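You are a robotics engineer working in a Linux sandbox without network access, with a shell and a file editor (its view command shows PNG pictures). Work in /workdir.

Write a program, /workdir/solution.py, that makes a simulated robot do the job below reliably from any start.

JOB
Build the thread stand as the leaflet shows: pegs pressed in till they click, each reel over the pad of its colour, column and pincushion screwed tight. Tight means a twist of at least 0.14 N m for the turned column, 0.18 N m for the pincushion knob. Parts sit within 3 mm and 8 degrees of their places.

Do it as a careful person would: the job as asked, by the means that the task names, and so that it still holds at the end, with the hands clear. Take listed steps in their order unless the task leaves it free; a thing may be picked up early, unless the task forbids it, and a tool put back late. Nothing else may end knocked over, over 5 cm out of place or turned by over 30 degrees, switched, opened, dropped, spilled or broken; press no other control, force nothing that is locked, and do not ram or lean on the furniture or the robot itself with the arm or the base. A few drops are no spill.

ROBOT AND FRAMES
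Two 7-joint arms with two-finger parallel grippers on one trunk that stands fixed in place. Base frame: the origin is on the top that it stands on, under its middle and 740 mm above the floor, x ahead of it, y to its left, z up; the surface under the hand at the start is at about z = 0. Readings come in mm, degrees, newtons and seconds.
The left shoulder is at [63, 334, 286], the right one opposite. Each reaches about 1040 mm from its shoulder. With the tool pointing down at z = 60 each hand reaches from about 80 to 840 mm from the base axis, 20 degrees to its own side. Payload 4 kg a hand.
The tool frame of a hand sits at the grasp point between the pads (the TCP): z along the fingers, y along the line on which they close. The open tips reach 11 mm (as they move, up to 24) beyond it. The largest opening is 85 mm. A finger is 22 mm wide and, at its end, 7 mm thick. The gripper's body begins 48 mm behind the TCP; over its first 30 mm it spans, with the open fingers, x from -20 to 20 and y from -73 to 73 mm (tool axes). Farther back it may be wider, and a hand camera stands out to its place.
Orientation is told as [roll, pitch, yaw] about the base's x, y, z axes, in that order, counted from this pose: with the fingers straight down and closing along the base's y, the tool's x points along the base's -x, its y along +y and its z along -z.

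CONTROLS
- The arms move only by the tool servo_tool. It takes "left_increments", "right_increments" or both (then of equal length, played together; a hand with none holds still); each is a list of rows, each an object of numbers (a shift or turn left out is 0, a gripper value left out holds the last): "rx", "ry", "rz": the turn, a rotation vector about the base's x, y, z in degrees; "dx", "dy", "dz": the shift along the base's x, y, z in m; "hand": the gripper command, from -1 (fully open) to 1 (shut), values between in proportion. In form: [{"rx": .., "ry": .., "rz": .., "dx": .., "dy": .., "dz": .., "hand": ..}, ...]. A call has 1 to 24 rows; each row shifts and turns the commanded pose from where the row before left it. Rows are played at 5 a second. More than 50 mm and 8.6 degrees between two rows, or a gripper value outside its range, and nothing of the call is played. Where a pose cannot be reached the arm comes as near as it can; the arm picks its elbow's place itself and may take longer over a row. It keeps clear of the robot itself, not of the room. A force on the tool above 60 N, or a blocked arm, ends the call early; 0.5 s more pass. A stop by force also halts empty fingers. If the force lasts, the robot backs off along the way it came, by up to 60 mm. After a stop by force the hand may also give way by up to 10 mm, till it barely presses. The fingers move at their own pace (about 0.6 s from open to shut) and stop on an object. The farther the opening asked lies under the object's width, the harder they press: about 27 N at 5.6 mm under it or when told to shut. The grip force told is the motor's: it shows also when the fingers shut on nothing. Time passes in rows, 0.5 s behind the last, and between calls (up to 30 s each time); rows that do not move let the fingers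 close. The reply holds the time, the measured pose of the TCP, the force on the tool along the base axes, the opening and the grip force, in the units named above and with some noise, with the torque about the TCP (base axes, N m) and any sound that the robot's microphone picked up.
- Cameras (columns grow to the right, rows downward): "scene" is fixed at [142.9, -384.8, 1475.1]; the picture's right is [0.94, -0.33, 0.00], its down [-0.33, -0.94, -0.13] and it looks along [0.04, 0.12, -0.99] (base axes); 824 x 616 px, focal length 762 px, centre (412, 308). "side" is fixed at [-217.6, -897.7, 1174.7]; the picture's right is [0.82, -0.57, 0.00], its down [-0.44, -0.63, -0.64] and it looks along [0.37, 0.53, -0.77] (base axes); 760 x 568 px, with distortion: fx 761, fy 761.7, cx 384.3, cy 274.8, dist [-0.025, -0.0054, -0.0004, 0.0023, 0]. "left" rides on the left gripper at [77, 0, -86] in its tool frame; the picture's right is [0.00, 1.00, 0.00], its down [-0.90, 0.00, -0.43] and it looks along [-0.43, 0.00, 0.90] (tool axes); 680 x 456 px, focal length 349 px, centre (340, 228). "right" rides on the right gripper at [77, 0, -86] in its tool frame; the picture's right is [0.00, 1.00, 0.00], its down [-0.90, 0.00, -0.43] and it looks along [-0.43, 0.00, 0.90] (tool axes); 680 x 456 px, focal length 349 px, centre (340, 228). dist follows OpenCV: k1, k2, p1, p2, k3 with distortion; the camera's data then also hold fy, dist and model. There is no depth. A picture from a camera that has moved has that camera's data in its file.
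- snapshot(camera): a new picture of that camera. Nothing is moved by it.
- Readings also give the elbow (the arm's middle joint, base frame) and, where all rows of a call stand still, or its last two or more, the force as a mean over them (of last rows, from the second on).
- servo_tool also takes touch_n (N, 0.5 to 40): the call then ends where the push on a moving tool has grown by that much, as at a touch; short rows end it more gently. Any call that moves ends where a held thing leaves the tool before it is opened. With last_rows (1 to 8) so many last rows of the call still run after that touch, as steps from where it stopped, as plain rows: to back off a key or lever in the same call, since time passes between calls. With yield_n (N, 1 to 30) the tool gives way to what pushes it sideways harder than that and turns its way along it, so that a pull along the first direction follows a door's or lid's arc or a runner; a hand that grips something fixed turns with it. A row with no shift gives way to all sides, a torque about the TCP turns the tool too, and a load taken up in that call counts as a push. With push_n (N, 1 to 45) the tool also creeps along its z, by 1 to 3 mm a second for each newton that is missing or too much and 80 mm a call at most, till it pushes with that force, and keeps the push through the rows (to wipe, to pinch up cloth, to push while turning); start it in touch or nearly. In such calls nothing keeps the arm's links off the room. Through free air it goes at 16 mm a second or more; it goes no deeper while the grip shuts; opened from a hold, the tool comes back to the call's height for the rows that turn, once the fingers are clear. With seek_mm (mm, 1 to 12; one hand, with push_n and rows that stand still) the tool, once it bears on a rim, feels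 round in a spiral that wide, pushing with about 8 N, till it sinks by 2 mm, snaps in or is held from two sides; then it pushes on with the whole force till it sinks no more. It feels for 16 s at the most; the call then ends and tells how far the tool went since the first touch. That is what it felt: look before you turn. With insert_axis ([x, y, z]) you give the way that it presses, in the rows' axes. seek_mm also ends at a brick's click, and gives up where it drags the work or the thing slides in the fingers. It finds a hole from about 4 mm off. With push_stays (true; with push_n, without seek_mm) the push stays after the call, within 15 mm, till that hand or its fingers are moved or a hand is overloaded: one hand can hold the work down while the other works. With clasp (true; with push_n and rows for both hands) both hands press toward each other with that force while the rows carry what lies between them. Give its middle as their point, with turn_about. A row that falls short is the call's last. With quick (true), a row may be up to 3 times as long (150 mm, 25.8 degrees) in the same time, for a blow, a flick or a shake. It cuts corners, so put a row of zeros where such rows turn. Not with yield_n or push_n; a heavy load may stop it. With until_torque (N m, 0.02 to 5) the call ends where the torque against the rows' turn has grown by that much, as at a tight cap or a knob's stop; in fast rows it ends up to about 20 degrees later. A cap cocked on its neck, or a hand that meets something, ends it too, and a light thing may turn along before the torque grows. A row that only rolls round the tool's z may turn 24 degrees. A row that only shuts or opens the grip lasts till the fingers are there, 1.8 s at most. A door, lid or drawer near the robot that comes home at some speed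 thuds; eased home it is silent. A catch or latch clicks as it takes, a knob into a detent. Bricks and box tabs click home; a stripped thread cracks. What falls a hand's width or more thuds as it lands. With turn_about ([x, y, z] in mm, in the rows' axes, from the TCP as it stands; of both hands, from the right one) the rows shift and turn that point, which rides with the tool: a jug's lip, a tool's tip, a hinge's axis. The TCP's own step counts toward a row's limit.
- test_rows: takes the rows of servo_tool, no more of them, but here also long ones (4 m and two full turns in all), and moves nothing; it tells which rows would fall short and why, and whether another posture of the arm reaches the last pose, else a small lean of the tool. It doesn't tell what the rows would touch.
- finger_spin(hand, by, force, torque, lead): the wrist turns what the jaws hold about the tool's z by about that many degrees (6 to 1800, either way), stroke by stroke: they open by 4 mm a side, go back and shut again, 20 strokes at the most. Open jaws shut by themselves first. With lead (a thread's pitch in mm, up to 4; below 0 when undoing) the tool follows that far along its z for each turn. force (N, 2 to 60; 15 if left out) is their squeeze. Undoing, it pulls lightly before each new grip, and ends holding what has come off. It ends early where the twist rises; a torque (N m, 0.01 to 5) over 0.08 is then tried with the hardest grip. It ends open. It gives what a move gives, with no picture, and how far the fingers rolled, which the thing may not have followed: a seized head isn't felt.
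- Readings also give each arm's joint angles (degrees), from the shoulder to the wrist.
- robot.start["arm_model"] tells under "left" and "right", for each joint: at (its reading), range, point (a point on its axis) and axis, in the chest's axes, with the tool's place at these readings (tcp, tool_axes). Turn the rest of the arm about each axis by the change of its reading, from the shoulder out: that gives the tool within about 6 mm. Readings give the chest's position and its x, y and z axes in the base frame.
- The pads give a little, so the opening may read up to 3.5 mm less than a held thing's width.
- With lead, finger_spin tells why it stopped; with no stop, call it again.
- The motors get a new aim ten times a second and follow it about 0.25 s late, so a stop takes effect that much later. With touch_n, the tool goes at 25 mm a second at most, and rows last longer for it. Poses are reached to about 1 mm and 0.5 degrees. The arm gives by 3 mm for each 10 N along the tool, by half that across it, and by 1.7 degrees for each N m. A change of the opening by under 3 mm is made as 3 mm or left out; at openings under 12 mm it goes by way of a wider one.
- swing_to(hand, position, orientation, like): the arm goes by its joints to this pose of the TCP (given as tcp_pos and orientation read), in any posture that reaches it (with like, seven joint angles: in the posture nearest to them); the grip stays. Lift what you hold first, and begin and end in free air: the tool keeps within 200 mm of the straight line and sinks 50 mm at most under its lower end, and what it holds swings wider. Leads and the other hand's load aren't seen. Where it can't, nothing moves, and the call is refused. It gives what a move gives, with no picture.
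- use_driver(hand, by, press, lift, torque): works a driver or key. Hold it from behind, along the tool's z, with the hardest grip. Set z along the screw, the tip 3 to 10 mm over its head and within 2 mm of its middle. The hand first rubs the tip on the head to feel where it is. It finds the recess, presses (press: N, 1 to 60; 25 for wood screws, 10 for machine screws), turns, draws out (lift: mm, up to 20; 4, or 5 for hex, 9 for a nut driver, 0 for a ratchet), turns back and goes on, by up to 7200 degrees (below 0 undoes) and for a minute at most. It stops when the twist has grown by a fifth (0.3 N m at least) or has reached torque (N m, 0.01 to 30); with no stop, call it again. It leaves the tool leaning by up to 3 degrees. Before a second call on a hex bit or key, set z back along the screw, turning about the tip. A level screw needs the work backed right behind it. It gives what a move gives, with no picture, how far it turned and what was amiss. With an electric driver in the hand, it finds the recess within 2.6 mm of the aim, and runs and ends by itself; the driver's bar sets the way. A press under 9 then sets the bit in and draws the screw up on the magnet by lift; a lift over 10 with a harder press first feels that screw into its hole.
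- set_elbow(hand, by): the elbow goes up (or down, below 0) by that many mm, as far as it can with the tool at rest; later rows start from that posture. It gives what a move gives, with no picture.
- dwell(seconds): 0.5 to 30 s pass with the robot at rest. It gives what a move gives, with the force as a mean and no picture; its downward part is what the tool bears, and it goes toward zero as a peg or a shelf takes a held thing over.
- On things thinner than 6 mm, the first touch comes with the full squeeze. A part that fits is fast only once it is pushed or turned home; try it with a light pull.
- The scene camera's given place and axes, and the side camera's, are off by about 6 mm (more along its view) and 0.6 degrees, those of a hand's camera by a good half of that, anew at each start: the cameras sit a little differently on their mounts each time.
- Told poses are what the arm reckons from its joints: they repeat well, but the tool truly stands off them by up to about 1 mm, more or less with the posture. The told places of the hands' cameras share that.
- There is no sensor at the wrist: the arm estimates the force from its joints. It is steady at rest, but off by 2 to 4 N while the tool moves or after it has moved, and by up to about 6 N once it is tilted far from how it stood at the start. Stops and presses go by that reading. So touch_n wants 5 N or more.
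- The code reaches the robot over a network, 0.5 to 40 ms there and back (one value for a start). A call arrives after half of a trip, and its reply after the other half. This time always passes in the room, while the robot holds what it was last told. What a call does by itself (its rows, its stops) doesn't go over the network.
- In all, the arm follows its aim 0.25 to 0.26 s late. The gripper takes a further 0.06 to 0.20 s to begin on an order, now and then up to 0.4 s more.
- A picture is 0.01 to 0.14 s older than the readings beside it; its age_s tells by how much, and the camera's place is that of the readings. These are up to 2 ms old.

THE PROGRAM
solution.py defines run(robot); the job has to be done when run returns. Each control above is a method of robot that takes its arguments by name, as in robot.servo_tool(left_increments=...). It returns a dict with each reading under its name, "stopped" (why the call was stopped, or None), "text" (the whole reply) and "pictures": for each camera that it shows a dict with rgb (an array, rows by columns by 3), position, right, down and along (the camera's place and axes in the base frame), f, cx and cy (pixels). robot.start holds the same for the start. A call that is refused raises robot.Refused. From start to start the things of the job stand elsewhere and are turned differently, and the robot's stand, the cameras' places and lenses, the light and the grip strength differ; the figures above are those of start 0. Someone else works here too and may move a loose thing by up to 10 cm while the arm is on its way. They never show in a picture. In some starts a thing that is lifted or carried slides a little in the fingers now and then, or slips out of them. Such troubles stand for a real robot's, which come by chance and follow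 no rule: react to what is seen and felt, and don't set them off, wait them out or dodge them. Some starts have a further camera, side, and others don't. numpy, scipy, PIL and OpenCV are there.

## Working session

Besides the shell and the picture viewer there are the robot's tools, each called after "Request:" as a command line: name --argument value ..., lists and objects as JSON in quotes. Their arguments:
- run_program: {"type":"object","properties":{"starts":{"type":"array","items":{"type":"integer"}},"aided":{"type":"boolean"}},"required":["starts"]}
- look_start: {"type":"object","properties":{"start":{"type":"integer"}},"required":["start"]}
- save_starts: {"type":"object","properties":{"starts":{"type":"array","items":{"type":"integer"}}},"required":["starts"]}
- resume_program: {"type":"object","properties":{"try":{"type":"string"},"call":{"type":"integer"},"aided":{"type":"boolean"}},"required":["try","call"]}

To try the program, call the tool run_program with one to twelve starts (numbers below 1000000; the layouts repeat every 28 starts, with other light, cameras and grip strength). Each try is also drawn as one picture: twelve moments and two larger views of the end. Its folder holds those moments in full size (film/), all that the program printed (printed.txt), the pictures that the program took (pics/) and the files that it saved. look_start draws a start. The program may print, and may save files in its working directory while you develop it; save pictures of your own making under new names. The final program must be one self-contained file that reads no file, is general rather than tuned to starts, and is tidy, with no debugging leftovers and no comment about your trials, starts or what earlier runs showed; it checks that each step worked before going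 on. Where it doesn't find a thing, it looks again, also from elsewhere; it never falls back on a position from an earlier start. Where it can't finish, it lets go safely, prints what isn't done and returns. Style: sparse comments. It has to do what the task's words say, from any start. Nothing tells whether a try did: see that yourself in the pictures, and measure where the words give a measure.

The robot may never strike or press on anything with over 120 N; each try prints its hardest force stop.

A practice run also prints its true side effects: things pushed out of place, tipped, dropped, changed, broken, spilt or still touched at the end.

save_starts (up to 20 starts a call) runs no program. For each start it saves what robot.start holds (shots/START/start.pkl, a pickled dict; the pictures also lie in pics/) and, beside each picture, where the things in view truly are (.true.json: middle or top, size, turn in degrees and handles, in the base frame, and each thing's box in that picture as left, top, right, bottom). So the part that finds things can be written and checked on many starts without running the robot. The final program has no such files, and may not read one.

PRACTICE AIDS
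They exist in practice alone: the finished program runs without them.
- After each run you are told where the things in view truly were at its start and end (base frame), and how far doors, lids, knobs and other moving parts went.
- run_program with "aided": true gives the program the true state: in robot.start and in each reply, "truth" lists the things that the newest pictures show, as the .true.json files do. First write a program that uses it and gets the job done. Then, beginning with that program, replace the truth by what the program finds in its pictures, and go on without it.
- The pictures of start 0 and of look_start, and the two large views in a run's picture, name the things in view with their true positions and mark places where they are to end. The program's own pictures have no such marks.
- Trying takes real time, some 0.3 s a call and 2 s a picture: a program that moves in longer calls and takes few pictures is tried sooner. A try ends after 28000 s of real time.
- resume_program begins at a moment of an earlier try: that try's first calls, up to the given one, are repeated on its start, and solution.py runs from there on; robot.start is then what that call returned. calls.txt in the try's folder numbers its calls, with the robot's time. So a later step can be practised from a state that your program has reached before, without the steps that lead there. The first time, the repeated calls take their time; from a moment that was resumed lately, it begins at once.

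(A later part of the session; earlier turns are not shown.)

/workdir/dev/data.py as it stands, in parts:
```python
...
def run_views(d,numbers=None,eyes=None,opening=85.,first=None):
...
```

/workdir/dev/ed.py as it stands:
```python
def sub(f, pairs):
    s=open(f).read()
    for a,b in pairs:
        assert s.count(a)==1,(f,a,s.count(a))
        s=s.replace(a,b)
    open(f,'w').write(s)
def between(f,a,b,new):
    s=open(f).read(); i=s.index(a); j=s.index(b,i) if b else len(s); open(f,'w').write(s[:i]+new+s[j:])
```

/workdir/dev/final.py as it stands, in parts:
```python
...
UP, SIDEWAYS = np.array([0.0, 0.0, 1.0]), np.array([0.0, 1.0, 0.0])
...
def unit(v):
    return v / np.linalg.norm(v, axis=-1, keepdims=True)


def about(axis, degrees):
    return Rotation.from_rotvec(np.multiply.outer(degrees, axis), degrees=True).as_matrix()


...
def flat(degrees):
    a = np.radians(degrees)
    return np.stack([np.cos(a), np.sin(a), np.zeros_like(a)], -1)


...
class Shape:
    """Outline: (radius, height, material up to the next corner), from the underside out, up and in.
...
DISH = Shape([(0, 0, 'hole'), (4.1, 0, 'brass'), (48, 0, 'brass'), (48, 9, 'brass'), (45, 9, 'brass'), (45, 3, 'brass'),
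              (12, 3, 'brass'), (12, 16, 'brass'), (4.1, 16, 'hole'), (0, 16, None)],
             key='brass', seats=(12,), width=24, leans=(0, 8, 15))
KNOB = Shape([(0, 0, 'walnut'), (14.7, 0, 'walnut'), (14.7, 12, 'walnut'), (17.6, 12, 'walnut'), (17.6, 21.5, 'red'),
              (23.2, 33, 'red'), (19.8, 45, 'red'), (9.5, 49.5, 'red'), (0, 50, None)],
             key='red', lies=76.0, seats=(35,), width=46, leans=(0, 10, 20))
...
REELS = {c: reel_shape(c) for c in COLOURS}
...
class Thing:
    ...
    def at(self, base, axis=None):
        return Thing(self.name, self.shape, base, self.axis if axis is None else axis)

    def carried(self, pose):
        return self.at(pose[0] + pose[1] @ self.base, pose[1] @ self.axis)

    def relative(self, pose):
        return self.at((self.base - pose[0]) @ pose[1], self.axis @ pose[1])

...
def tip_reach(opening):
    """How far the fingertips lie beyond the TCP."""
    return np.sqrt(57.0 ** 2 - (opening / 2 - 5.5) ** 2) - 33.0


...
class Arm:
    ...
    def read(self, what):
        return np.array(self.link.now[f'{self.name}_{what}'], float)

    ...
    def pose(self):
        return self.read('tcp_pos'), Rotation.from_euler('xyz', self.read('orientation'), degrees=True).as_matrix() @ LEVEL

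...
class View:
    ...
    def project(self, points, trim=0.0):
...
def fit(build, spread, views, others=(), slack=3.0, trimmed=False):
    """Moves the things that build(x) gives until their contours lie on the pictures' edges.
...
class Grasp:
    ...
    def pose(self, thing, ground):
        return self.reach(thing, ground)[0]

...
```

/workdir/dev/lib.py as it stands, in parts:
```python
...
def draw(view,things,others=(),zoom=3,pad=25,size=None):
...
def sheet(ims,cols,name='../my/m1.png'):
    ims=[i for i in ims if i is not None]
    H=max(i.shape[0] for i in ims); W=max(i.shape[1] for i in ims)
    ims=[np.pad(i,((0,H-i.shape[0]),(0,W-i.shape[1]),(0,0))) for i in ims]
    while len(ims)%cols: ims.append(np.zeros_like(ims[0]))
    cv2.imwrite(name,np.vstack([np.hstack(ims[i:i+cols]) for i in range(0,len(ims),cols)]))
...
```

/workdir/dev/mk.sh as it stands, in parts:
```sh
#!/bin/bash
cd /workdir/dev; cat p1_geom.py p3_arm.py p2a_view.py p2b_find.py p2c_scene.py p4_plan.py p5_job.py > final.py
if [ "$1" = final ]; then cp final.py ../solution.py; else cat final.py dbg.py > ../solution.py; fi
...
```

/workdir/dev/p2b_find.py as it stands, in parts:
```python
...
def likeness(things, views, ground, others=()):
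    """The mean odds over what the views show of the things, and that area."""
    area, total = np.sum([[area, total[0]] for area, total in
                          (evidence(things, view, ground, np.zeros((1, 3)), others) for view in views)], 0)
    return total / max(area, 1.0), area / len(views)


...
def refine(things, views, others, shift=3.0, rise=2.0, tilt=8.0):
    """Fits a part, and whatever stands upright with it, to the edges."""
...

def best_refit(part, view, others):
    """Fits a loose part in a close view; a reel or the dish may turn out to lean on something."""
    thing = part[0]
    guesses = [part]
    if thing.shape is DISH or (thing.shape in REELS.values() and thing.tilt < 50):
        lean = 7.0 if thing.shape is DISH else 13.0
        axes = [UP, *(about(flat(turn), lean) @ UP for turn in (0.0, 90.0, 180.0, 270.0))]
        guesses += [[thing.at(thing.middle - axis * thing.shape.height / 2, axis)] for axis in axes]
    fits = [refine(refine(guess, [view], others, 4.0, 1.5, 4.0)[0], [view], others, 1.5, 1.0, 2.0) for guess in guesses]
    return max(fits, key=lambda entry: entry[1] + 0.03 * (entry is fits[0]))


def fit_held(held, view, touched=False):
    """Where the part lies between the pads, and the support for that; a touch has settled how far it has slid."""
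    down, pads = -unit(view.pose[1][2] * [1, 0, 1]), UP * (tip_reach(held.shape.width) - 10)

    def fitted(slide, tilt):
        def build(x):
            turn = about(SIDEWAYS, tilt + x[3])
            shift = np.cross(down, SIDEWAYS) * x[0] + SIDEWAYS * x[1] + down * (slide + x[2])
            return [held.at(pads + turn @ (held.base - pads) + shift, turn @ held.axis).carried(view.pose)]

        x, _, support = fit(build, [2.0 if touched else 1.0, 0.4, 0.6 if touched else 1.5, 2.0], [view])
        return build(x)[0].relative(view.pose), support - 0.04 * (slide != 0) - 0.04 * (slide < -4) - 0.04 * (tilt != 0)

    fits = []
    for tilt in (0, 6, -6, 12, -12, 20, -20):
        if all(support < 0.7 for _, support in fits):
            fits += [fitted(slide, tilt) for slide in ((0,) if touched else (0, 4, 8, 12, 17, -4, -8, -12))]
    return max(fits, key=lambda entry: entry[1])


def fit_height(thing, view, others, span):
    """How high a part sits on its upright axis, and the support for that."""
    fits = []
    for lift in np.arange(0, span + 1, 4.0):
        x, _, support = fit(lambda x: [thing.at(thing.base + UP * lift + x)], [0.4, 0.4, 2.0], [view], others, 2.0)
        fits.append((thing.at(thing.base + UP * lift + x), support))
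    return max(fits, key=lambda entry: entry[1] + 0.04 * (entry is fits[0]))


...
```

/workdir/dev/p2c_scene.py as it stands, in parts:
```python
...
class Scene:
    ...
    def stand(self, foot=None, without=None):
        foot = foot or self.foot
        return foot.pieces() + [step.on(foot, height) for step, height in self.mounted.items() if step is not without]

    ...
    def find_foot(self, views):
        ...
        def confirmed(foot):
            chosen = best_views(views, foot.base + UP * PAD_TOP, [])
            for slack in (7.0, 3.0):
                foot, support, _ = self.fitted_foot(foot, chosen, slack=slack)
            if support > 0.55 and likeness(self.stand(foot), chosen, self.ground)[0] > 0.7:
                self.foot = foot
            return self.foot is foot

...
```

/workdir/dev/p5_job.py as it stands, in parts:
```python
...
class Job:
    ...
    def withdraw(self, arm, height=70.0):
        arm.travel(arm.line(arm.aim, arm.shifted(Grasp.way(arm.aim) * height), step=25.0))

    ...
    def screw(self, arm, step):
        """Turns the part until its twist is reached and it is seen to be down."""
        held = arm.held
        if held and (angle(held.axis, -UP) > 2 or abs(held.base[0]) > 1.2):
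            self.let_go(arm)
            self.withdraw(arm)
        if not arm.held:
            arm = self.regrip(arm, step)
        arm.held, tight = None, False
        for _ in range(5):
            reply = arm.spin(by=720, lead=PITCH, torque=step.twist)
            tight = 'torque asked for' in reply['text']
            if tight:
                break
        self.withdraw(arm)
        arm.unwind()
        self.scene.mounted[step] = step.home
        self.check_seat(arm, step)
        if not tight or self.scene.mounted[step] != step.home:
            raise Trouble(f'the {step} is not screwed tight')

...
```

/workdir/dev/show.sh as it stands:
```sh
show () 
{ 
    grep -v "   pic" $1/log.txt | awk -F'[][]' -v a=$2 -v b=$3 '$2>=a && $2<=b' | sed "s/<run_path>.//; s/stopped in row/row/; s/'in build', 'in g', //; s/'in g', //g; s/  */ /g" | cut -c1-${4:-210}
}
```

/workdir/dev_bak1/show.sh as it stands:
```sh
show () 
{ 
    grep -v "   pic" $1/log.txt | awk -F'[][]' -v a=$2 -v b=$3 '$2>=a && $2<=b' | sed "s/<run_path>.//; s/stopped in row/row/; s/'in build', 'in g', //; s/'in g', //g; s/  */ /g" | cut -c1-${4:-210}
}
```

```bash
cd /workdir/runs; . ../dev/show.sh; show 017_start107 520 600 190 | grep -v "swing\|set_elbow" | head -14; echo; show 017_start109 560 900 200 | grep -v "swing\|set_elbow"; echo;  show 017_start106 735 900 230 | grep -v "swing\|set_elbow" | head -40
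```

```text
[523] carried [225.6 189.6 107. ] spin 75.0 w 24.0 q [ 68. 50. -10. 53. 8. 92. -2.]
[523] held dish [225. 189.8 163.6] t0.1 err [-1. -1.2 -1.4] tt0 base [ 3.4 -0.9 30.4] was [ 3. 0. 30.3] tilt -14.8 S0.92 8
[523] foot foot [225.6 188.8 17.5] t0.0 err [-0.4 -0.2 -0.5] tt0 turn 176.0 [0.8]
[526] #262 servo_tool r {'touch_n': 7.0} [227.5 192.7 164.4] F [-0.3 0.9 -0.7] Tz 0.07 w 24.0 
[528] #263 servo_tool r {'touch_n': 7.0} [227.7 192.6 136.1] F [-1.8 0.3 2.2] Tz 0.20 w 24.0 
[530] foot foot [225.7 189.2 17.5] t0.0 err [-0.3 0.2 -0.5] tt0 turn 176.0 [0.81]
[530] height 105.5 dish [226.1 188.7 113.5] t0.0 err [-0.9 -0.3 -1.5] tt0 [0.97, 0.97, 0.35, 0.31, 0.2, 0.17, 0.14]
[530] STEP knob call 266
[534] grasp right spin 195.0 lean 0 False 35 q [ 39. 18. -6. 128. 3. 33. 6.]
[534] refit knob [ 280. -111.1 31.9] t0.5 err [-1. -0.1 -1.1] tt0 S0.75 moved [-1.2 -0.4 -0.8] 2
[538] #270 servo_tool r {'touch_n': 7.0} [ 279. -111.7 50.9] F [-0.3 0.5 -0.1] Tz 0.12 w 64.0 
[541] TROUBLE Trouble: the fingers did not get hold of the knob ['in install', 'in fetch', 'in pick_up', 'in take']
[544] SURVEY call 275
[567] foot found True foot [227.3 189.7 17.5] t0.0 err [ 1.3 0.7 -0.5] tt0 [0.84, 0.84]

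[561] #285 servo_tool r {'touch_n': 7.0} [ 322.9 -452.6 37.2] F [-0.6 -0.1 0.8] Tz -0.06 w 36.8 
[569] carried [290.2 -71.1 107. ] spin 45.0 w 23.1 q [ 29. 22. -25. 107. 9. 61. -13.]
[569] held dish [290.3 -71.1 164.1] t0.2 err [ 0.3 -0.1 -0.9] tt0 base [ 1.7 0.3 29.6] was [ 1.3 0. 29.6] tilt -7.8 S0.86 8
[569] foot foot [291.2 -70.5 17.5] t0.0 err [ 0.2 0.5 -0.5] tt0 turn -160.3 [0.83]
[572] #294 servo_tool r {'touch_n': 7.0} [292.6 -69. 163.5] F [-0.7 0.4 0.4] Tz 0.02 w 23.1 
[577] #298 servo_tool r {'touch_n': 7.0} [292.4 -69. 135.8] F [0.4 1. 1.4] Tz 0.00 w 23.1 row 8 (right hand): the force on the tool changed by as much as 
[579] foot foot [291.3 -70.4 17.5] t0.0 err [ 0.3 0.6 -0.5] tt0 turn -160.3 [0.81]
[579] height 106.2 dish [291.3 -70.5 114.2] t0.0 err [ 0.3 0.5 -0.8] tt0 [0.91, 0.91, 0.48, 0.28, 0.16, 0.14, 0.13]
[579] STEP knob call 301
[583] grasp right spin 240.0 lean 0 False 35 q [ 5. 25. -16. 117. 10. 39. 14.]
[583] refit knob [ 408.3 -219.1 31.1] t3.1 err [-0.7 -1.1 -1.9] tt0 S0.77 moved [-2.4 -0.4 -1.5] 2
[584] refit knob [ 408. -219.3 31.4] t4.1 err [-1. -1.3 -1.6] tt0 S0.78 moved [-0.3 -0.2 -1.8] 2
[588] #307 servo_tool r {'touch_n': 7.0} [ 408.9 -218.9 52.7] F [-0.5 0.1 1.3] Tz -0.08 w 64.9 
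[593] carried [291.3 -70.4 130. ] spin 45.0 w 45.1 q [ 27. 15. -25. 113. 7. 54. -11.]
[593] held knob [291.4 -70.1 179. ] t0.4 err [-0.6 -0.1 -2. ] tt6 base [ 0.7 -0.1 46.5] was [ 0.1 0. 44.6] tilt 0.5 S0.52 12
[593] foot foot [291.3 -70.4 17.5] t0.0 err [ 0.3 0.6 -0.5] tt0 turn -160.3 [0.83]
[597] #313 servo_tool r {'touch_n': 7.0} [290.3 -70.7 180.7] F [-1.1 -0.1 0.9] Tz 0.11 w 45.1 
[600] #317 servo_tool r {'touch_n': 7.0} [290.5 -71. 176.4] F [-2.2 -0.5 2. ] Tz -0.07 w 45.1 row 3 (right hand): the force on the tool changed by as much as 
[623] #318 finger_spin r {'by': 720, 'lead': 1.25, 'torque': 0.35} [291. -70.3 174. ] F [-0.7 -1.3 -0.2] Tz -0.10 w 0.0 the grip shut on nothing ['heard: thud'] ['fingers rolled: 160.0', 'strokes: 2',
[625] #319 finger_spin r {'by': 720, 'lead': 1.25, 'torque': 0.35} [291. -70.3 174. ] F [-0.7 -1.3 -0.2] Tz -0.08 w 0.0 the jaws are shut, and hold nothing ['fingers rolled: 0.0', 'strokes: 0', 'stopp
[627] #320 finger_spin r {'by': 720, 'lead': 1.25, 'torque': 0.35} [291. -70.3 174. ] F [-0.7 -1.3 -0.3] Tz -0.09 w 0.0 the jaws are shut, and hold nothing ['fingers rolled: 0.0', 'strokes: 0', 'stopp
[629] #321 finger_spin r {'by': 720, 'lead': 1.25, 'torque': 0.35} [291. -70.3 174. ] F [-0.7 -1.1 -0.2] Tz -0.10 w 0.0 the jaws are shut, and hold nothing ['fingers rolled: 0.0', 'strokes: 0', 'stopp
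[631] #322 finger_spin r {'by': 720, 'lead': 1.25, 'torque': 0.35} [291. -70.3 174. ] F [-0.7 -1.4 -0.3] Tz -0.10 w 0.0 the jaws are shut, and hold nothing ['fingers rolled: 0.0', 'strokes: 0', 'stopp
[632] foot foot [291.5 -70.2 17.5] t0.0 err [ 0.5 0.8 -0.5] tt0 turn -160.1 [0.8]
[632] height 130.9 knob [291.3 -70. 155.9] t0.0 err [130.3 102. 135.9] tt77 [0.19, 0.25, 0.28]
[632] TROUBLE Trouble: the knob is not in its place ['in install', 'in screw', 'in check_seat']
[632] SURVEY call 324
[662] foot found True foot [292.1 -70.2 17.5] t0.0 err [ 1.1 0.8 -0.5] tt0 [0.8, 0.8]
[662] parts 1 kno[163, -172, 20]/77 ground -720.0 575.0 465.0 12
[662] STEP knob call 351
[680] grasp left spin 0.0 lean 60 False 35 q [ 62. 59. -37. 64. 26. 83. -22.]
[680] refit knob [ 161.1 -172.5 19.5] t77.2 err [ 0.1 -0.5 -0.5] tt77 S0.78 moved [-1.9 -0.6 -0.1] 2
[684] #358 servo_tool l {'touch_n': 7.0} [ 159.1 -184.6 30.5] F [-0.3 -0.4 3.3] Tz 0.06 w 73.3 
[687] put_down [ 345. -525. 0.] [0. 0. 1.]
[693] carried [ 345. -525. 0.] spin 255.0 w 48.3 q [ 46. 84. -54. 38. 5. 29. 63.]
[693] held knob [ 344.9 -525.8 62.6] t0.2 err [-3.1 -0.8 -7.4] tt31 base [-34.5 0.4 32.3] was [-29.4 -0. 28. ] tilt 57.4 S0.44 12
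[697] #365 servo_tool l {'touch_n': 5.0} [ 348. -517.7 43.2] F [ 0.3 -0.9 0. ] Tz -0.26 w 48.3 row 7 (left hand): the force on the tool changed by as much as w 
[710] grasp right spin 330.0 lean 0 False 35 q [-25. 23. 12. 122. -8. 37. 13.]
[710] refit knob [ 340. -525.2 26.4] t0.2 err [ 6. -4.2 6.4] tt77 S0.39 moved [-5. -0.2 1.4] 2
[710] TROUBLE Trouble: the knob is not where it was ['in install', 'in fetch', 'in pick_up', 'in close_in']
[712] SURVEY call 372
[746] foot found True foot [291.5 -70.3 17.5] t0.0 err [ 0.5 0.7 -0.5] tt0 [0.8, 0.8]
[746] parts 1 kno[335, -520, 20]/77 ground -720.0 580.0 465.0 12
[746] STEP knob call 401
[765] grasp right spin 345.0 lean 60 False 35 q [-63. 23. -5. 134. -48. 27. -99.]
[765] refit knob [ 334.3 -520.4 20.6] t77.2 err [0.3 0.6 0.6] tt77 S0.73 moved [-0.3 -0.2 0.8] 2
[769] #408 servo_tool r {'touch_n': 7.0} [ 321.3 -519.1 33.9] F [-1.4 -1.8 1.5] Tz 0.15 w 64.5 
[772] put_down [145. 50. 0.] [0. 0. 1.]
[777] #411 servo_tool r {} [ 273.7 -231.9 141.2] F [ 0.5 -1.6 -1. ] Tz -0.14 w 6.7 row 24 (right hand): the held thing left the tool; the commanded 
[777] TROUBLE Stopped: the right arm row 24 (right hand): the held thing left the tool ['in install', 'in fetch', 'in put_down', 'in carry', 'in go', 'in travel']
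[779] SURVEY call 412
[810] foot found True foot [291.7 -70.6 17.5] t0.0 err [ 0.7 0.4 -0.5] tt0 [0.76, 0.76]
[810] parts 1 kno[315, -267, 33]/1 ground -720.0 580.0 465.0 12
[810] STEP knob call 440
[827] grasp left spin 105.0 lean 0 False 35 q [ 58. 59. -26. 51. 24. 74. -12.]
[827] refit knob [ 313.9 -268.2 32.5] t0.6 err [-0.1 -1.2 -0.5] tt0 S0.72 moved [-1. -1.1 -0.1] 2
[831] #448 servo_tool l {'touch_n': 7.0} [ 314.2 -267.8 51.4] F [ 0.2 -0.4 2.5] Tz -0.06 w 64.5 
[837] carried [291.7 -70.6 130. ] spin 300.0 w 46.4 q [ 40. 30. -30. 92. 17. 63. -15.]
[837] held knob [291.4 -70.9 180. ] t0.5 err [ 0.4 -0.9 -1. ] tt0 base [-0. 0.4 44. ] was [ 0.3 0. 43.9] tilt 0.4 S0.74 8
[837] foot foot [290.6 -71.3 17.5] t0.0 err [-0.4 -0.3 -0.5] tt0 turn -160.4 [0.81]
[840] #454 servo_tool l {'touch_n': 7.0} [290.7 -71.1 178.3] F [ 0.1 -1.4 1.8] Tz 0.06 w 46.4 
[840] #455 servo_tool l {'touch_n': 7.0} [290.9 -71.1 173.9] F [0.5 0.4 7.6] Tz -0.14 w 46.4 
[890] #456 finger_spin l {'by': 720, 'lead': 1.25, 'torque': 0.35} [291.5 -70.2 172.3] F [ 0. -1.1 1.4] Tz 0.09 w 67.2 ['fingers rolled: 720.0', 'strokes: 5']

[736] #411 servo_tool r {'touch_n': 7.0} [ 297.9 -588.5 33.8] F [1.6 0.3 1.2] Tz -0.13 w 37.5 
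[740] #414 servo_tool r {} [ 294.4 -572.7 185.5] F [ 1.6 0.4 -2.7] Tz -0.06 w 0.0 row 4 (right hand): the held thing left the tool; the commanded ['heard: thud'] 
[740] TROUBLE Stopped: the right arm row 4 (right hand): the held thing left the tool ['in install', 'in mount', 'in carry', 'in go', 'in travel']
[742] SURVEY call 416
[770] foot found True foot [ 289.9 -161.6 17.5] t0.0 err [-0.1 -0.6 -0.5] tt0 [0.78, 0.78]
[770] parts 2 dis[298, -588, 13]/7?0.82 kno[396, -384, 33]/1 ground -810.0 480.0 462.5 12
[770] STEP dish call 440
[780] grasp right spin 45.0 lean 0 False 12 q [-36. 29. 23. 117. -22. 44. 24.]
[780] refit dish [ 297.7 -587.7 12.4] t6.3 err [-0.3 -0.7 -1.6] tt7 S0.83 moved [-0. 0.4 -0.6] 12
[784] #445 servo_tool r {'touch_n': 7.0} [ 297.5 -589.9 32.6] F [ 0.7 0. -0.6] Tz 0.02 w 37.2 
[786] #447 servo_tool r {} [ 294. -593.4 97.5] F [ 1.6 1.1 -1.5] Tz -0.17 w 0.0 row 4 (right hand): the held thing left the tool; the commanded 
[786] TROUBLE Stopped: the right arm row 4 (right hand): the held thing left the tool ['in install', 'in fetch', 'in pick_up', 'in take', 'in travel']
[789] SURVEY call 449
[816] foot found True foot [ 289.7 -161.6 17.5] t0.0 err [-0.3 -0.6 -0.5] tt0 [0.74, 0.74]
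[816] parts 2 dis[297, -590, 13]/7?0.80 kno[396, -384, 33]/0 ground -810.0 480.0 475.0 12
[816] STEP dish call 472
[828] grasp right spin 60.0 lean 0 False 12 q [-52. 28. 1. 116. -7. 42. 27.]
[828] refit dish [ 295.7 -587.9 13.4] t1.6 err [44.7 46.1 5.4] tt0 S0.09 moved [-1. 2.5 0.6] 12
[828] TROUBLE Trouble: the dish is not where it was ['in install', 'in fetch', 'in pick_up', 'in close_in']
[830] SURVEY call 477
[859] foot found True foot [ 289.8 -161.7 17.5] t0.0 err [-0.2 -0.7 -0.5] tt0 [0.76, 0.75]
[859] parts 2 kno[397, -385, 33]/1 dis[239, -646, 8]/1 ground -810.0 480.0 480.0 12
[859] STEP dish call 501
[868] grasp right spin 45.0 lean 0 False 12 q [-44. 28. 23. 119. -18. 37. 32.]
[868] refit dish [ 238.4 -645.9 7.1] t0.4 err [-0.6 -0.9 -0.9] tt0 S0.81 moved [-0.1 0.2 -1. ] 12
[872] #506 servo_tool r {'touch_n': 7.0} [ 238.1 -645.6 27.6] F [ 1.7 -0.1 -0.6] Tz -0.12 w 37.2 
[877] #509 servo_tool r {} [ 260.7 -529. 184.1] F [ 0.7 -0.6 -2.6] Tz -0.08 w 0.0 row 8 (right hand): the held thing left the tool; the commanded ['heard: thud'] 
[877] TROUBLE Stopped: the right arm row 8 (right hand): the held thing left the tool ['in install', 'in mount', 'in carry', 'in go', 'in travel']
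[879] SURVEY call 511
```

```bash
cd /workdir/runs; . ../dev/show.sh; show 017_start107 567 600 190 | grep -v "swing\|set_elbow" | head -8; for s in 100 101 102 103 105 106 107 108 109; do echo == $s; grep " held .* base" 017_start$s/log.txt | sed 's/.*held \([a-z]*\).*tt\([0-9]*\) base \[\(.*\)\] was \[\(.*\)\] tilt.* S\([0-9.]*\).*/\1 \2 \3 \4 \5/' | awk '{d=sqrt(($3-$6)^2+($5-$8)^2); printf "%s:%.0f/%s/%s ", substr($1,1,3), d, $2, $9}'; echo; done; grep -h "reel board\|board" 017_start108/printed.txt | head -3
```

```text
[567] foot found True foot [227.3 189.7 17.5] t0.0 err [ 1.3 0.7 -0.5] tt0 [0.84, 0.84]
[567] parts 1 kno[339, -81, 33]/0 ground -455.0 825.0 425.0 4
[567] STEP knob call 297
[576] grasp right spin 240.0 lean 0 False 35 q [ 35. 25. -9. 116. 7. 39. 2.]
[576] refit knob [337.6 -80.8 31.8] t0.9 err [-1.4 0.2 -1.2] tt0 S0.74 moved [-1.4 0.1 -0.7] 2
[580] #302 servo_tool r {'touch_n': 7.0} [337.6 -80.7 51.5] F [-0.6 1.7 1.3] Tz 0.14 w 64.3 
[586] carried [227.3 189.7 130. ] spin 75.0 w 45.2 q [ 63. 38. -17. 73. 11. 70. -5.]
[586] held knob [226.3 191.2 181. ] t0.8 err [-0.7 0.2 0. ] tt1 base [ 0.3 -1.2 44. ] was [-0.1 0. 44.1] tilt 0.6 S0.65 12
== 100
peg:1/1/0.89 peg:1/1/0.89 peg:1/1/0.97 peg:1/0/0.93 peg:1/2/0.90 red:1/90/0.95 red:1/0/0.96 red:4/1/0.94 yel:0/0/0.92 gre:1/0/0.96 blu:1/0/0.94 whi:0/0/0.96 col:1/1/0.65 dis:1/0/0.90 kno:0/1/0.74 
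== 101
peg:0/0/0.88 peg:0/1/0.87 peg:2/0/0.82 peg:0/1/0.88 peg:1/0/0.88 peg:1/0/0.96 peg:1/0/0.97 red:0/0/0.95 yel:1/180/0.92 gre:0/0/0.94 whi:1/1/0.94 blu:0/0/0.93 col:1/1/0.67 dis:1/0/0.88 kno:1/1/0.67 
== 102
peg:2/1/0.96 peg:1/1/0.96 peg:0/0/0.96 peg:1/1/1.00 peg:1/0/0.96 peg:0/1/0.92 red:0/0/0.98 yel:0/0/0.94 gre:4/180/0.88 gre:1/180/0.94 blu:0/0/0.99 whi:1/0/0.97 col:1/1/0.78 dis:1/0/0.91 kno:1/1/0.75 
== 103
peg:0/0/0.77 peg:2/2/0.86 peg:0/0/0.73 peg:3/1/0.81 peg:2/1/0.91 red:0/0/0.94 yel:0/0/0.85 gre:1/0/0.90 blu:1/0/0.87 whi:0/0/0.93 whi:2/1/0.94 col:1/1/0.71 dis:1/0/0.94 kno:1/1/0.75 
== 105
peg:3/1/0.63 peg:2/3/0.64 peg:1/1/0.94 peg:1/0/0.78 peg:0/0/0.84 peg:1/0/0.85 peg:0/1/0.59 red:0/0/0.83 yel:1/0/0.92 gre:2/180/0.93 gre:7/180/0.90 whi:1/180/0.96 blu:5/178/0.91 col:4/4/0.58 dis:1/0/0.89 kno:4/3/0.64 
== 106
peg:1/0/0.94 peg:0/1/0.93 peg:1/1/0.94 peg:1/1/0.89 peg:1/0/0.94 peg:0/0/0.89 red:0/0/0.89 yel:0/0/0.89 gre:0/0/0.90 blu:1/179/0.88 whi:0/0/0.88 col:1/1/0.58 dis:1/0/0.86 kno:3/3/0.59 
== 107
peg:0/0/0.89 peg:0/0/0.93 peg:0/0/0.94 peg:0/1/0.95 peg:0/0/0.89 red:1/0/0.92 yel:1/0/0.94 gre:0/0/0.95 blu:1/0/0.88 whi:0/0/0.91 col:1/1/0.68 dis:0/0/0.92 kno:0/1/0.65 
== 108
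peg:1/0/0.91 peg:1/1/0.97 peg:0/0/0.94 peg:1/1/0.90 peg:1/0/0.94 peg:1/0/0.90 peg:1/0/0.94 red:0/0/0.95 yel:1/0/0.94 gre:1/1/0.96 blu:2/0/0.96 whi:0/0/0.94 col:1/1/0.68 dis:0/0/0.91 kno:1/1/0.66 
== 109
peg:1/1/0.96 peg:1/0/0.93 peg:1/0/0.93 peg:1/1/0.93 peg:1/1/0.96 peg:0/1/0.93 red:1/1/0.92 yel:0/0/0.93 gre:0/0/0.92 blu:0/0/0.92 whi:0/0/0.96 col:1/0/0.81 dis:0/0/0.86 kno:2/6/0.52 kno:7/31/0.44 kno:0/0/0.74 
```

```bash
cd /workdir/runs; for d in 01[0-7]_start*; do [ -f $d/log.txt ] && awk -v d=$d '/STEP/{s=$3" "$4" "$5} /INJECT|DROP/{inj=1} /held thing left/ && /servo_tool/{ if(!inj) {match($0,/\[[ 0-9.-]+\] F/); o=o" | "s" "substr($0,RSTART,RLENGTH-2)}} /TROUBLE/{inj=0} END{if(o) print d o}' $d/log.txt; done | sed 's/  */ /g; s/call [0-9]*//g' | cut -c1-260; cat 017_start106/log.txt | grep -n "^\[7[23][0-9]\]" | cut -c1-200; grep -i "grasp_force\|grip" 017_start106/calls.txt | head -3; sed -n 408,416p 017_start106/calls.txt | cut -c1-250
```

```text
010_start9 | white reel [205.4 196. 115.7]
011_start70 | dish  [ 260.5 -577.4 101.3]
011_start75 | dish  [ 317.9 -441.1 100.9]
011_start76 | white reel [156.3 113.4 108.2] | column  [ 300.1 -328.8 165. ]
014_start82 | peg in the [ 159.1 -589.2 76.7]
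014_start85 | peg in the [240.8 42.2 193.6] | peg in the [322.3 -66.3 178.9]
015_start93 | peg in the [ 298.5 -229.1 166. ]
015_start98 | peg in the [ 248.5 -379.9 164.5]
017_start103 | dish  [ 296.2 -290. 185.8]
017_start105 | blue reel [254.6 -56.3 158.5]
017_start106 | dish  [ 294.4 -572.7 185.5] | dish  [ 294. -593.4 97.5] | dish  [ 260.7 -529. 184.1]
017_start109 | knob  [ 273.7 -231.9 141.2]
283:[724]    #404 finger_spin r {'by': 720, 'lead': 1.25, 'torque': 0.25} [ 290.1 -161.3  105.5] F [-0.4  2.4 -2.2] Tz 0.04 w 37.5 the twist at the wrist rose to the torque asked for  ['fingers rolled
284:[726]    pic 107 right
285:[726]   foot foot [ 289.3 -161.8   17.5] t0.0 err [-0.7 -0.8 -0.5] tt0 turn 66.2 [0.8]
286:[726]   height 21.0 column [ 289.5 -162.1   75.5] t0.0 err [-0.5 -1.1 -1.5] tt0 [0.79, 0.78, 0.45, 0.47]
287:[726] STEP dish call 406
288:[727]    #407 set_elbow r {'by': 200} [ 291.  -161.5  175.8] F [ 0.7  0.9 -2.2] Tz 0.05 w 37.5   
289:[732]  grasp right spin 60.0 lean 0 False 12 q [-43.  28.  13. 116. -15.  43.  34.]
290:[732]    pic 108 right
291:[732]   refit dish [ 298.2 -586.3   12.5] t6.4 err [-0.8 -1.3 -1.5] tt7 S0.81 moved [ 0.3 -0.3 -0.7] 12
292:[736]    #411 servo_tool r {'touch_n': 7.0} [ 297.9 -588.5   33.8] F [1.6 0.3 1.2] Tz -0.13 w 37.5   
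408 578.1 s servo_tool
409 578.1 s snapshot
410 579.1 s servo_tool
411 582.6 s servo_tool
412 583.4 s servo_tool
413 584.1 s servo_tool
414 584.8 s servo_tool
415 585.9 s servo_tool
416 587.3 s servo_tool
```

```bash
cd /workdir/dev; export OMP_NUM_THREADS=1 OPENBLAS_NUM_THREADS=1; for s in 100 105 106 109; do grep -B1 -n "held knob\|refit knob" ../runs/017_start$s/log.txt | grep "pic" | awk '{printf "%s ", $(NF-1)}'; echo; done; cat > t29.py <<'E'
exec(open('lib.py').read())
import re
def knob_views(pattern):
    out=[]
    for d in sorted(glob.glob('../runs/'+pattern)):
        L=open(d+'/log.txt').read().splitlines(); trims={}; w=46
        for i,l in enumerate(L):
            m=re.search(r'trim (\w+) \[(.*?)\]',l)
            if m: trims[m[1]]=np.array(m[2].split(),float)
            m=re.search(r'carried.* w ([\d.]+)',l)
            if m: w=float(m[1])
            m=re.search(r'held knob \[(.*?)\] t\S+ err \[(.*?)\] tt(\d+) base \[(.*?)\] was \[(.*?)\] tilt (\S+) S(\S+)',l)
            if m:
                n=int(L[i-1].split()[-2]); eyes,(v,)=run_views(os.path.basename(d),[n],opening=w)
                v.eye.trim=trims[v.name]; mid,err,base,was=(np.array(m[k].split(),float) for k in (1,2,4,5))
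                t=float(m[6]); ax=np.array([np.sin(np.radians(t)),0,-np.cos(np.radians(t))])
                out.append((d[-3:],v,Thing('knob',KNOB,was,ax),mid-err,int(m[3]),float(m[7])))
    return out
if __name__=='__main__':
    ims=[]
    for s,v,held,true,tt,S in knob_views('017_start*'):
        h,sup=fit_held(held,v); print(s,tt,S,round(sup,2),h.carried(v.pose).middle-true)
        ims.append(draw(v,[h.carried(v.pose)],size=380))
    sheet(ims,4)
E
python t29.py
```

```text
56 57 
66 67 
155 156 
52 53 54 68 69 70 83 96 97 
100 1 0.74 0.75 [-0.3   0.93 -0.62]
101 1 0.67 0.71 [ 0.25  0.18 -0.52]
102 1 0.75 0.75 [ 0.08 -0.14 -0.62]
103 1 0.75 0.76 [ 0.82 -0.46 -0.4 ]
105 3 0.64 0.5 [-1.2   0.72 -1.24]
106 3 0.59 0.48 [-2.24 -1.92 -5.81]
107 1 0.65 0.6 [-0.79  0.5   0.11]
108 1 0.66 0.57 [ 0.86 -1.33 -1.12]
109 6 0.52 0.49 [-0.16  0.39 -1.48]
109 31 0.44 0.47 [-3.25 -1.11 -6.86]
109 0 0.74 0.74 [ 0.51 -0.98 -1.01]
```

View /workdir/my/m1.png

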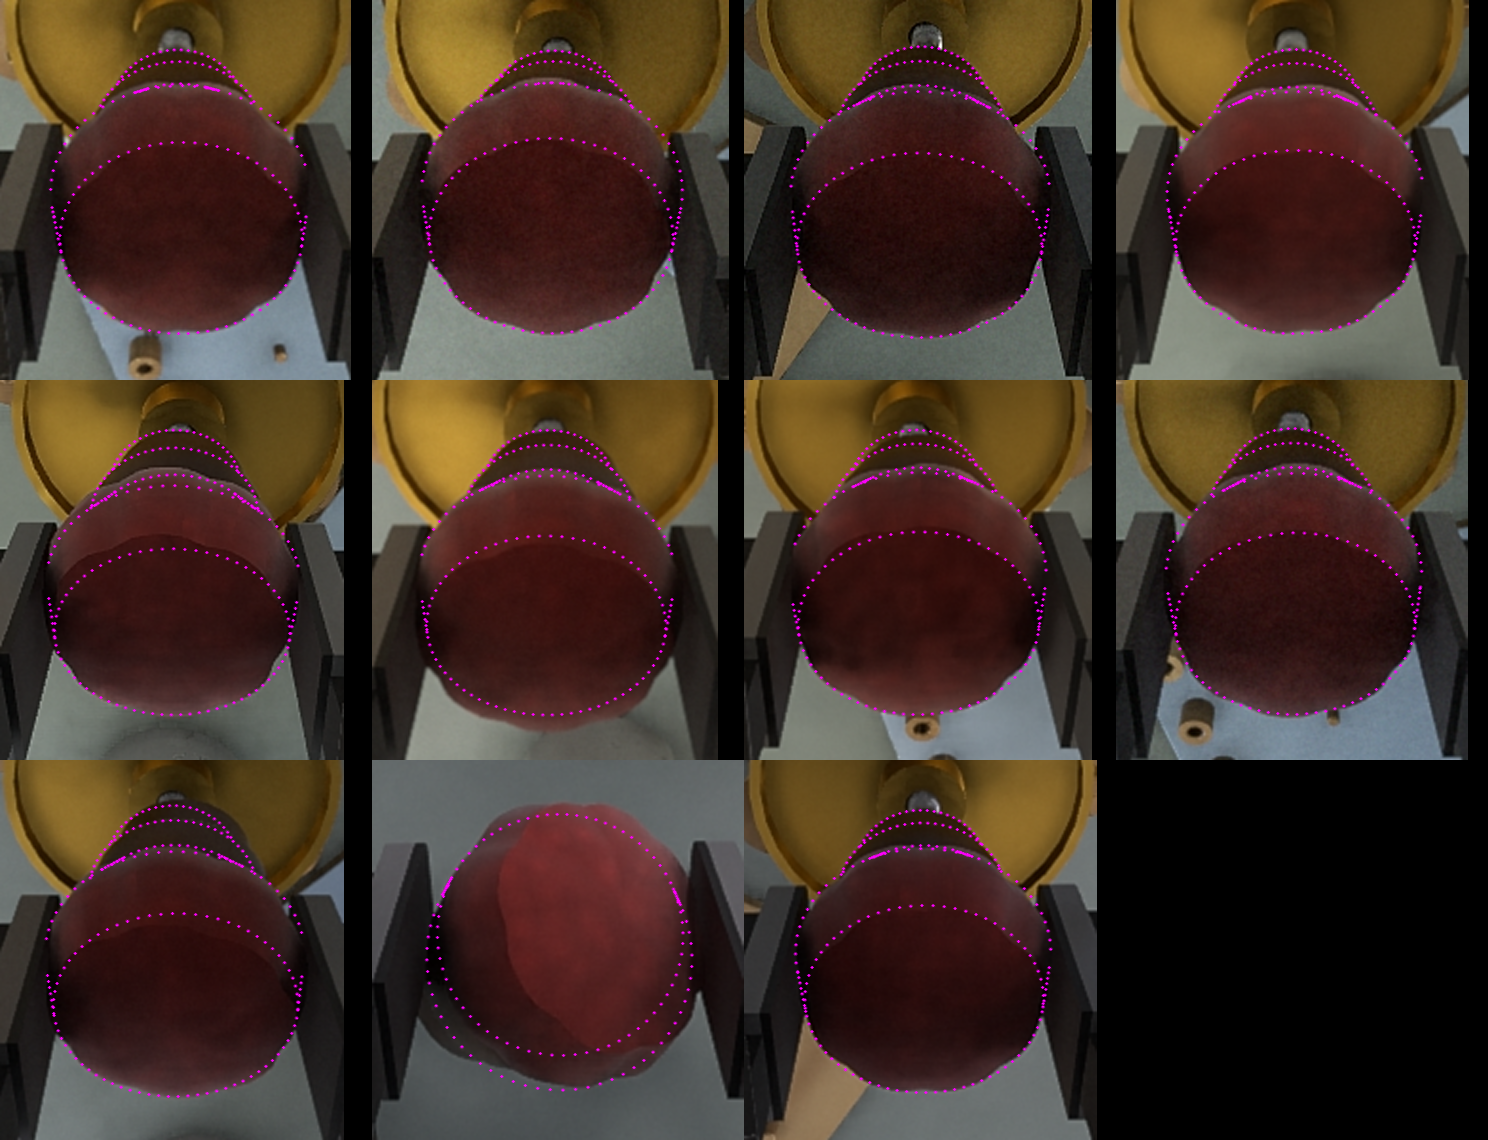

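```bash
cd /workdir/dev; export OMP_NUM_THREADS=1 OPENBLAS_NUM_THREADS=1; python - <<'E'
from ed import *
between('p2b_find.py','def best_refit','def fit_height','''def best_refit(part, view, others):
    """Fits a loose part in a close view; a reel or the dish may turn out to lean on something."""
    thing = part[0]

    def stood(axis):
        return [thing.at(thing.middle - axis * thing.shape.height / 2, axis)]

    guesses, tilt = [part], 4.0
    if thing.shape is DISH or (thing.shape in REELS.values() and thing.tilt < 50):
        lean = 7.0 if thing.shape is DISH else 13.0
        guesses += [stood(UP)] + [stood(about(flat(turn), lean) @ UP) for turn in (0.0, 90.0, 180.0, 270.0)]
    if thing.shape is KNOB and thing.tilt < 7:
        guesses, tilt = [stood(UP)], 0.1
    fits = [refine(refine(guess, [view], others, 4.0, 1.5, tilt)[0], [view], others, 1.5, 1.0, tilt / 2) for guess in guesses]
    return max(fits, key=lambda entry: entry[1] + 0.03 * (entry is fits[0]))


def fit_held(held, view, touched=False):
    """Where the part lies between the pads, and the support for that; a touch has settled how far it has slid.

    Only the round cushion can also roll toward one of the pads.
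    """
    down, pads = -unit(view.pose[1][2] * [1, 0, 1]), UP * (tip_reach(held.shape.width) - 10)
    across, rolls = np.cross(down, SIDEWAYS), (0, 6, -6) if held.shape is KNOB else (0,)

    def fitted(slide, tilt, roll):
        def build(x):
            turn = about(SIDEWAYS, tilt + x[3]) @ about(across, roll + x[4])
            shift = across * x[0] + SIDEWAYS * x[1] + down * (slide + x[2])
            return [held.at(pads + turn @ (held.base - pads) + shift, turn @ held.axis).carried(view.pose)]

        spread = [2.0 if touched else 1.0, 0.4, 0.6 if touched else 1.5, 2.0, 2.5 if held.shape is KNOB else 0.01]
        x, _, support = fit(build, spread, [view])
        return build(x)[0].relative(view.pose), support - 0.04 * sum([slide != 0, slide < -4, tilt != 0, roll != 0])

    fits = []
    for tilt in (0, 6, -6, 12, -12, 20, -20):
        if all(support < 0.7 for _, support in fits):
            fits += [fitted(slide, tilt, roll) for slide in ((0,) if touched else (0, 4, 8, 12, 17, -4, -8, -12)) for roll in rolls]
    return max(fits, key=lambda entry: entry[1])


''')
sub('p2c_scene.py',[("            if support > 0.55 and likeness(self.stand(foot)","            if support > (0.55 if all(view.eye.trim.any() for view in chosen) else 0.3) and likeness(self.stand(foot)")])
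sub('p5_job.py',[("""            if tight:
                break
        self.withdraw(arm)""","""            if tight or arm.opening < 5:
                break
        self.withdraw(arm)""")])
s=open('t29.py').read().replace("h.carried(v.pose).middle-true)","h.carried(v.pose).middle-true,'tilt %.1f'%h.carried(v.pose).tilt, h.base-held.base)")
open('t29.py','w').write(s)
E
time python t29.py
```

```text
100 1 0.74 0.75 [-0.6   0.85 -0.77] tilt 1.5 [-0.72  0.06  0.46]
101 1 0.67 0.62 [ 0.32  0.34 -0.41] tilt 1.2 [ 0.28 -0.71 -0.65]
102 1 0.75 0.78 [ 0.01 -0.18 -0.69] tilt 1.3 [ 1.14  0.06 -0.54]
103 1 0.75 0.75 [ 0.67 -0.43 -0.58] tilt 0.0 [0.36 0.52 0.57]
105 3 0.64 0.46 [-1.72  0.64 -1.89] tilt 5.1 [ 3.79 -1.07  2.23]
106 3 0.59 0.47 [-2.29 -2.12 -6.28] tilt 2.0 [ 0.54 -0.19  6.6 ]
107 1 0.65 0.53 [-0.89  0.62  0.4 ] tilt 3.7 [ 2.65 -2.16 -0.38]
108 1 0.66 0.54 [ 0.91 -0.56 -0.16] tilt 2.4 [ 2.28 -0.66 -0.42]
109 6 0.52 0.51 [-0.3   0.48 -1.53] tilt 0.7 [ 1.14 -0.35  1.77]
109 31 0.44 0.44 [-3.25 -1.1  -6.99] tilt 0.9 [-4.53 -0.3   4.54]
109 0 0.74 0.72 [ 0.62 -0.9  -1.04] tilt 1.0 [ 0.46 -0.06 -0.06]
real	0m23.595s
user	0m23.410s
sys	0m0.168s
```

```bash
cd /workdir/dev; export OMP_NUM_THREADS=1 OPENBLAS_NUM_THREADS=1; cat > t30.py <<'E'
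exec(open('t29.py').read().split("if __name__")[0])
ims=[]
K=knob_views('017_start*')
for s,v,held,true,tt,S in [K[i] for i in (4,5,6,8,9,10)]:
    uv=v.project(held.carried(v.pose).middle).astype(int)
    im=v.rgb[max(uv[1]-125,0):uv[1]+135,uv[0]-115:uv[0]+115,::-1]
    im=(255*(im/255.)**0.55).astype(np.uint8)
    ims.append(cv2.resize(im,None,fx=2,fy=2,interpolation=cv2.INTER_CUBIC))
sheet(ims,3)
E
python t30.py
```

```text
(no output)
```

View /workdir/my/m1.png

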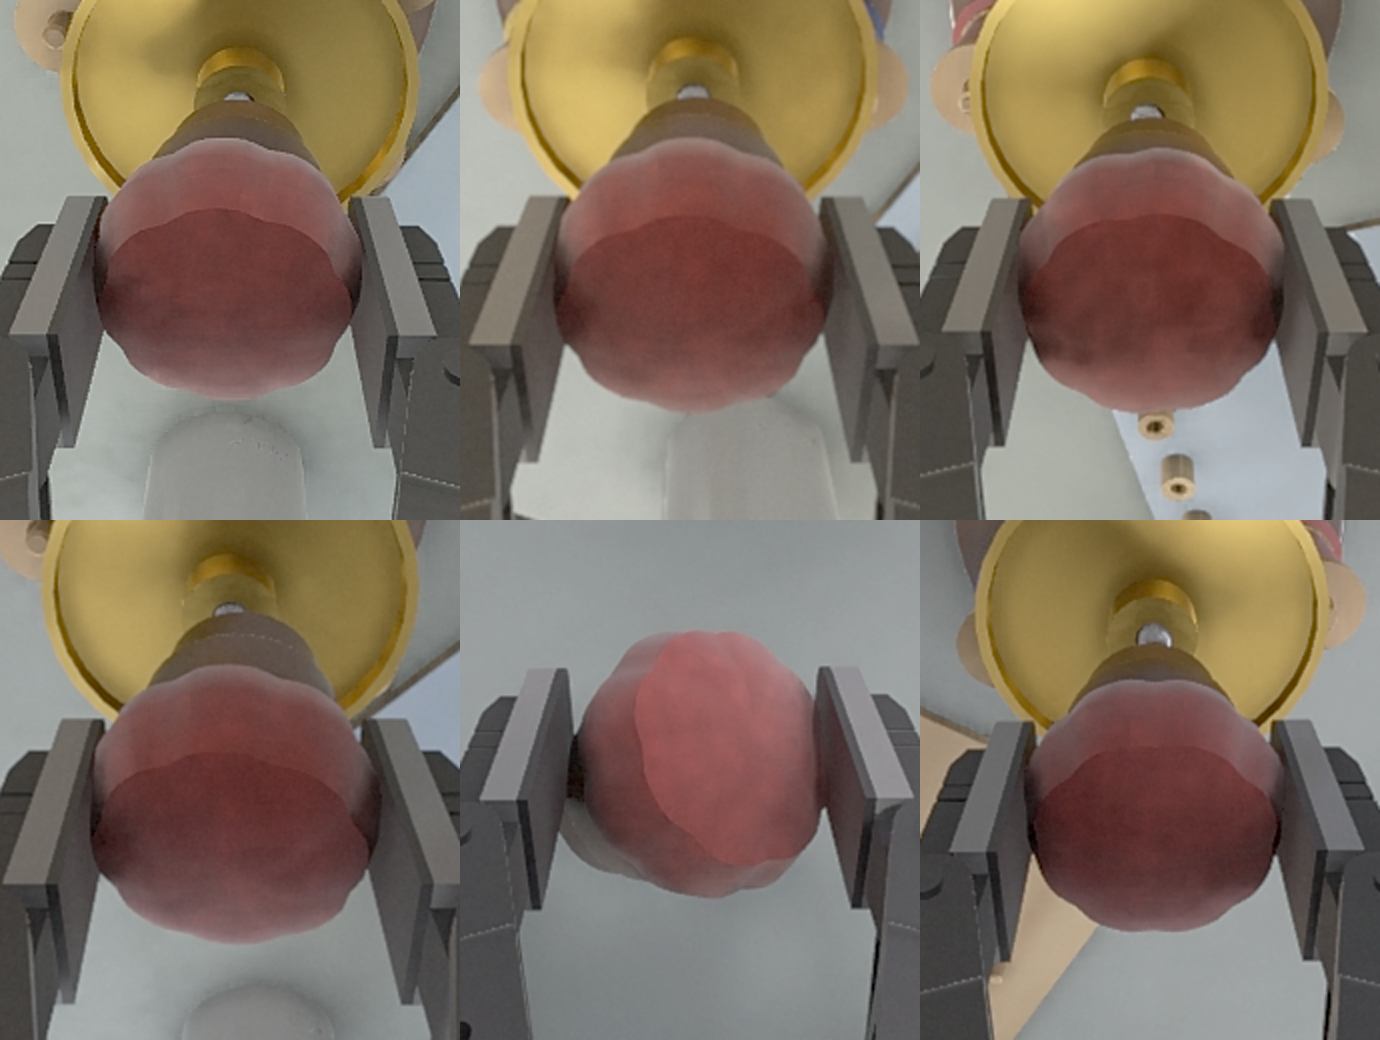

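```bash
cd /workdir/dev; export OMP_NUM_THREADS=1 OPENBLAS_NUM_THREADS=1; cat > t31.py <<'E'
exec(open('t29.py').read().split("if __name__")[0])
COLLAR=Shape([(0, 0, 'walnut'), (14.7, 0, 'walnut'), (14.7, 12, 'walnut'), (17.6, 12, 'walnut'), (17.6, 21.5, 'walnut'),(0,21.5,None)])
CUSH=Shape([(0,20,'red'),(19,20,'red'),(24.7, 33, 'red'), (21.3, 45, 'red'), (9.5, 50, 'red'), (0, 50, None)])
ims=[]
for s,v,held,true,tt,S in knob_views('017_start*'):
    pivot=held.base+held.axis*33; down=-unit(v.pose[1][2]*[1,0,1]); across=np.cross(down,SIDEWAYS)
    res=[]
    for slide in (0,4,8):
      for t0,r0 in ((0,0),(0,6),(0,-6),(6,0),(-6,0)):
        def build(x):
            turn=about(SIDEWAYS,t0+x[3])@about(across,r0+x[4]); sh=across*x[0]+SIDEWAYS*x[1]+down*(slide+x[2])
            return [Thing('c',COLLAR,pivot+turn@(held.base-pivot)+sh,turn@held.axis).carried(v.pose)]
        t=build(np.zeros(5))[0]
        x,sd,sup=fit(build,[.7,.4,1.,3,3],[v],[Thing('k',CUSH,t.base,t.axis)],2.5)
        res.append((sup,slide,t0,r0,build(x)[0],sd))
    res.sort(key=lambda r:-r[0]+0.03*(r[1:4]!=(0,0,0)))
    t=res[0][4]; k=Thing('knob',KNOB,t.base,t.axis)
    print(s,tt,[(round(r[0],2),)+r[1:4] for r in res[:3]],k.middle-true,'tilt %.1f'%k.tilt,k.relative(v.pose).base-held.base,res[0][5])
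    v.picture['rgb']=(255*(v.rgb/255.)**0.55).astype(np.uint8)
    ims.append(draw(v,[t],[Thing('k',CUSH,t.base,t.axis)],size=380))
sheet(ims,4)
E
python t31.py | sed 's/np.float64//g'
```

```text
100 1 [((0.89), 4, -6, 0), ((0.75), 0, 0, 0), ((0.76), 4, 0, 0)] [-0.54  1.22 -4.89] tilt 8.5 [-3.51 -0.04  4.34] [0.42 0.33 0.84 0.07 0.17]
101 1 [((0.82), 0, 0, 6), ((0.81), 0, 0, -6), ((0.77), 0, 0, 0)] [ 0.28  0.05 -1.02] tilt 0.2 [-0.23  0.31 -0.03] [0.65 0.39 0.95 1.28 0.74]
102 1 [((0.85), 0, 0, 0), ((0.82), 4, 0, 0), ((0.76), 0, 6, 0)] [-0.21  0.19 -1.75] tilt 1.1 [0.7  0.01 0.53] [0.39 0.18 0.78 0.06 0.07]
103 1 [((0.86), 0, 0, 0), ((0.87), 0, 0, 6), ((0.82), 0, 6, 0)] [ 0.74 -0.45 -0.07] tilt 1.7 [0.7  0.78 0.05] [0.65 0.39 0.93 1.31 0.72]
105 3 [((0.75), 8, 6, 0), ((0.7), 4, -6, 0), ((0.69), 4, 6, 0)] [-3.08 -0.76 -6.91] tilt 4.8 [1.85 0.79 7.26] [0.65 0.39 0.93 1.34 0.74]
106 3 [((0.84), 4, 0, 6), ((0.82), 8, 6, 0), ((0.79), 4, 0, 0)] [-1.79 -1.95 -3.72] tilt 5.5 [2.34 0.69 3.96] [0.65 0.39 0.9  1.32 0.71]
107 1 [((0.83), 4, 0, 0), ((0.82), 4, 0, 6), ((0.77), 0, 0, 0)] [-0.72 -1.2  -3.67] tilt 1.3 [-0.6   0.01  3.76] [0.65 0.39 0.96 1.3  0.76]
108 1 [((0.81), 0, 0, 0), ((0.82), 0, 0, 6), ((0.76), 4, -6, 0)] [ 0.94 -1.55 -0.66] tilt 1.4 [1.01 0.27 0.09] [0.65 0.39 0.91 1.31 0.71]
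109 6 [((0.94), 4, 6, 0), ((0.87), 0, 0, 6), ((0.83), 0, 6, 0)] [ 0.22 -0.24 -2.98] tilt 6.2 [2.58 2.77 3.08] [0.65 0.39 0.88 1.33 0.71]
109 31 [(0.0, 0, 0, 0), (0.0, 0, 0, 6), (0.0, 0, 0, -6)] [-3.11 -0.3  -0.72] tilt 0.0 [-0.01  0.    0.  ] [0.7 0.4 1.  3.  3. ]
109 0 [((0.79), 8, -6, 0), ((0.73), 4, -6, 0), ((0.72), 0, 6, 0)] [-0.16  0.28 -9.11] tilt 7.9 [-4.21  0.03  7.77] [0.43 0.34 0.84 0.1  0.3 ]
```

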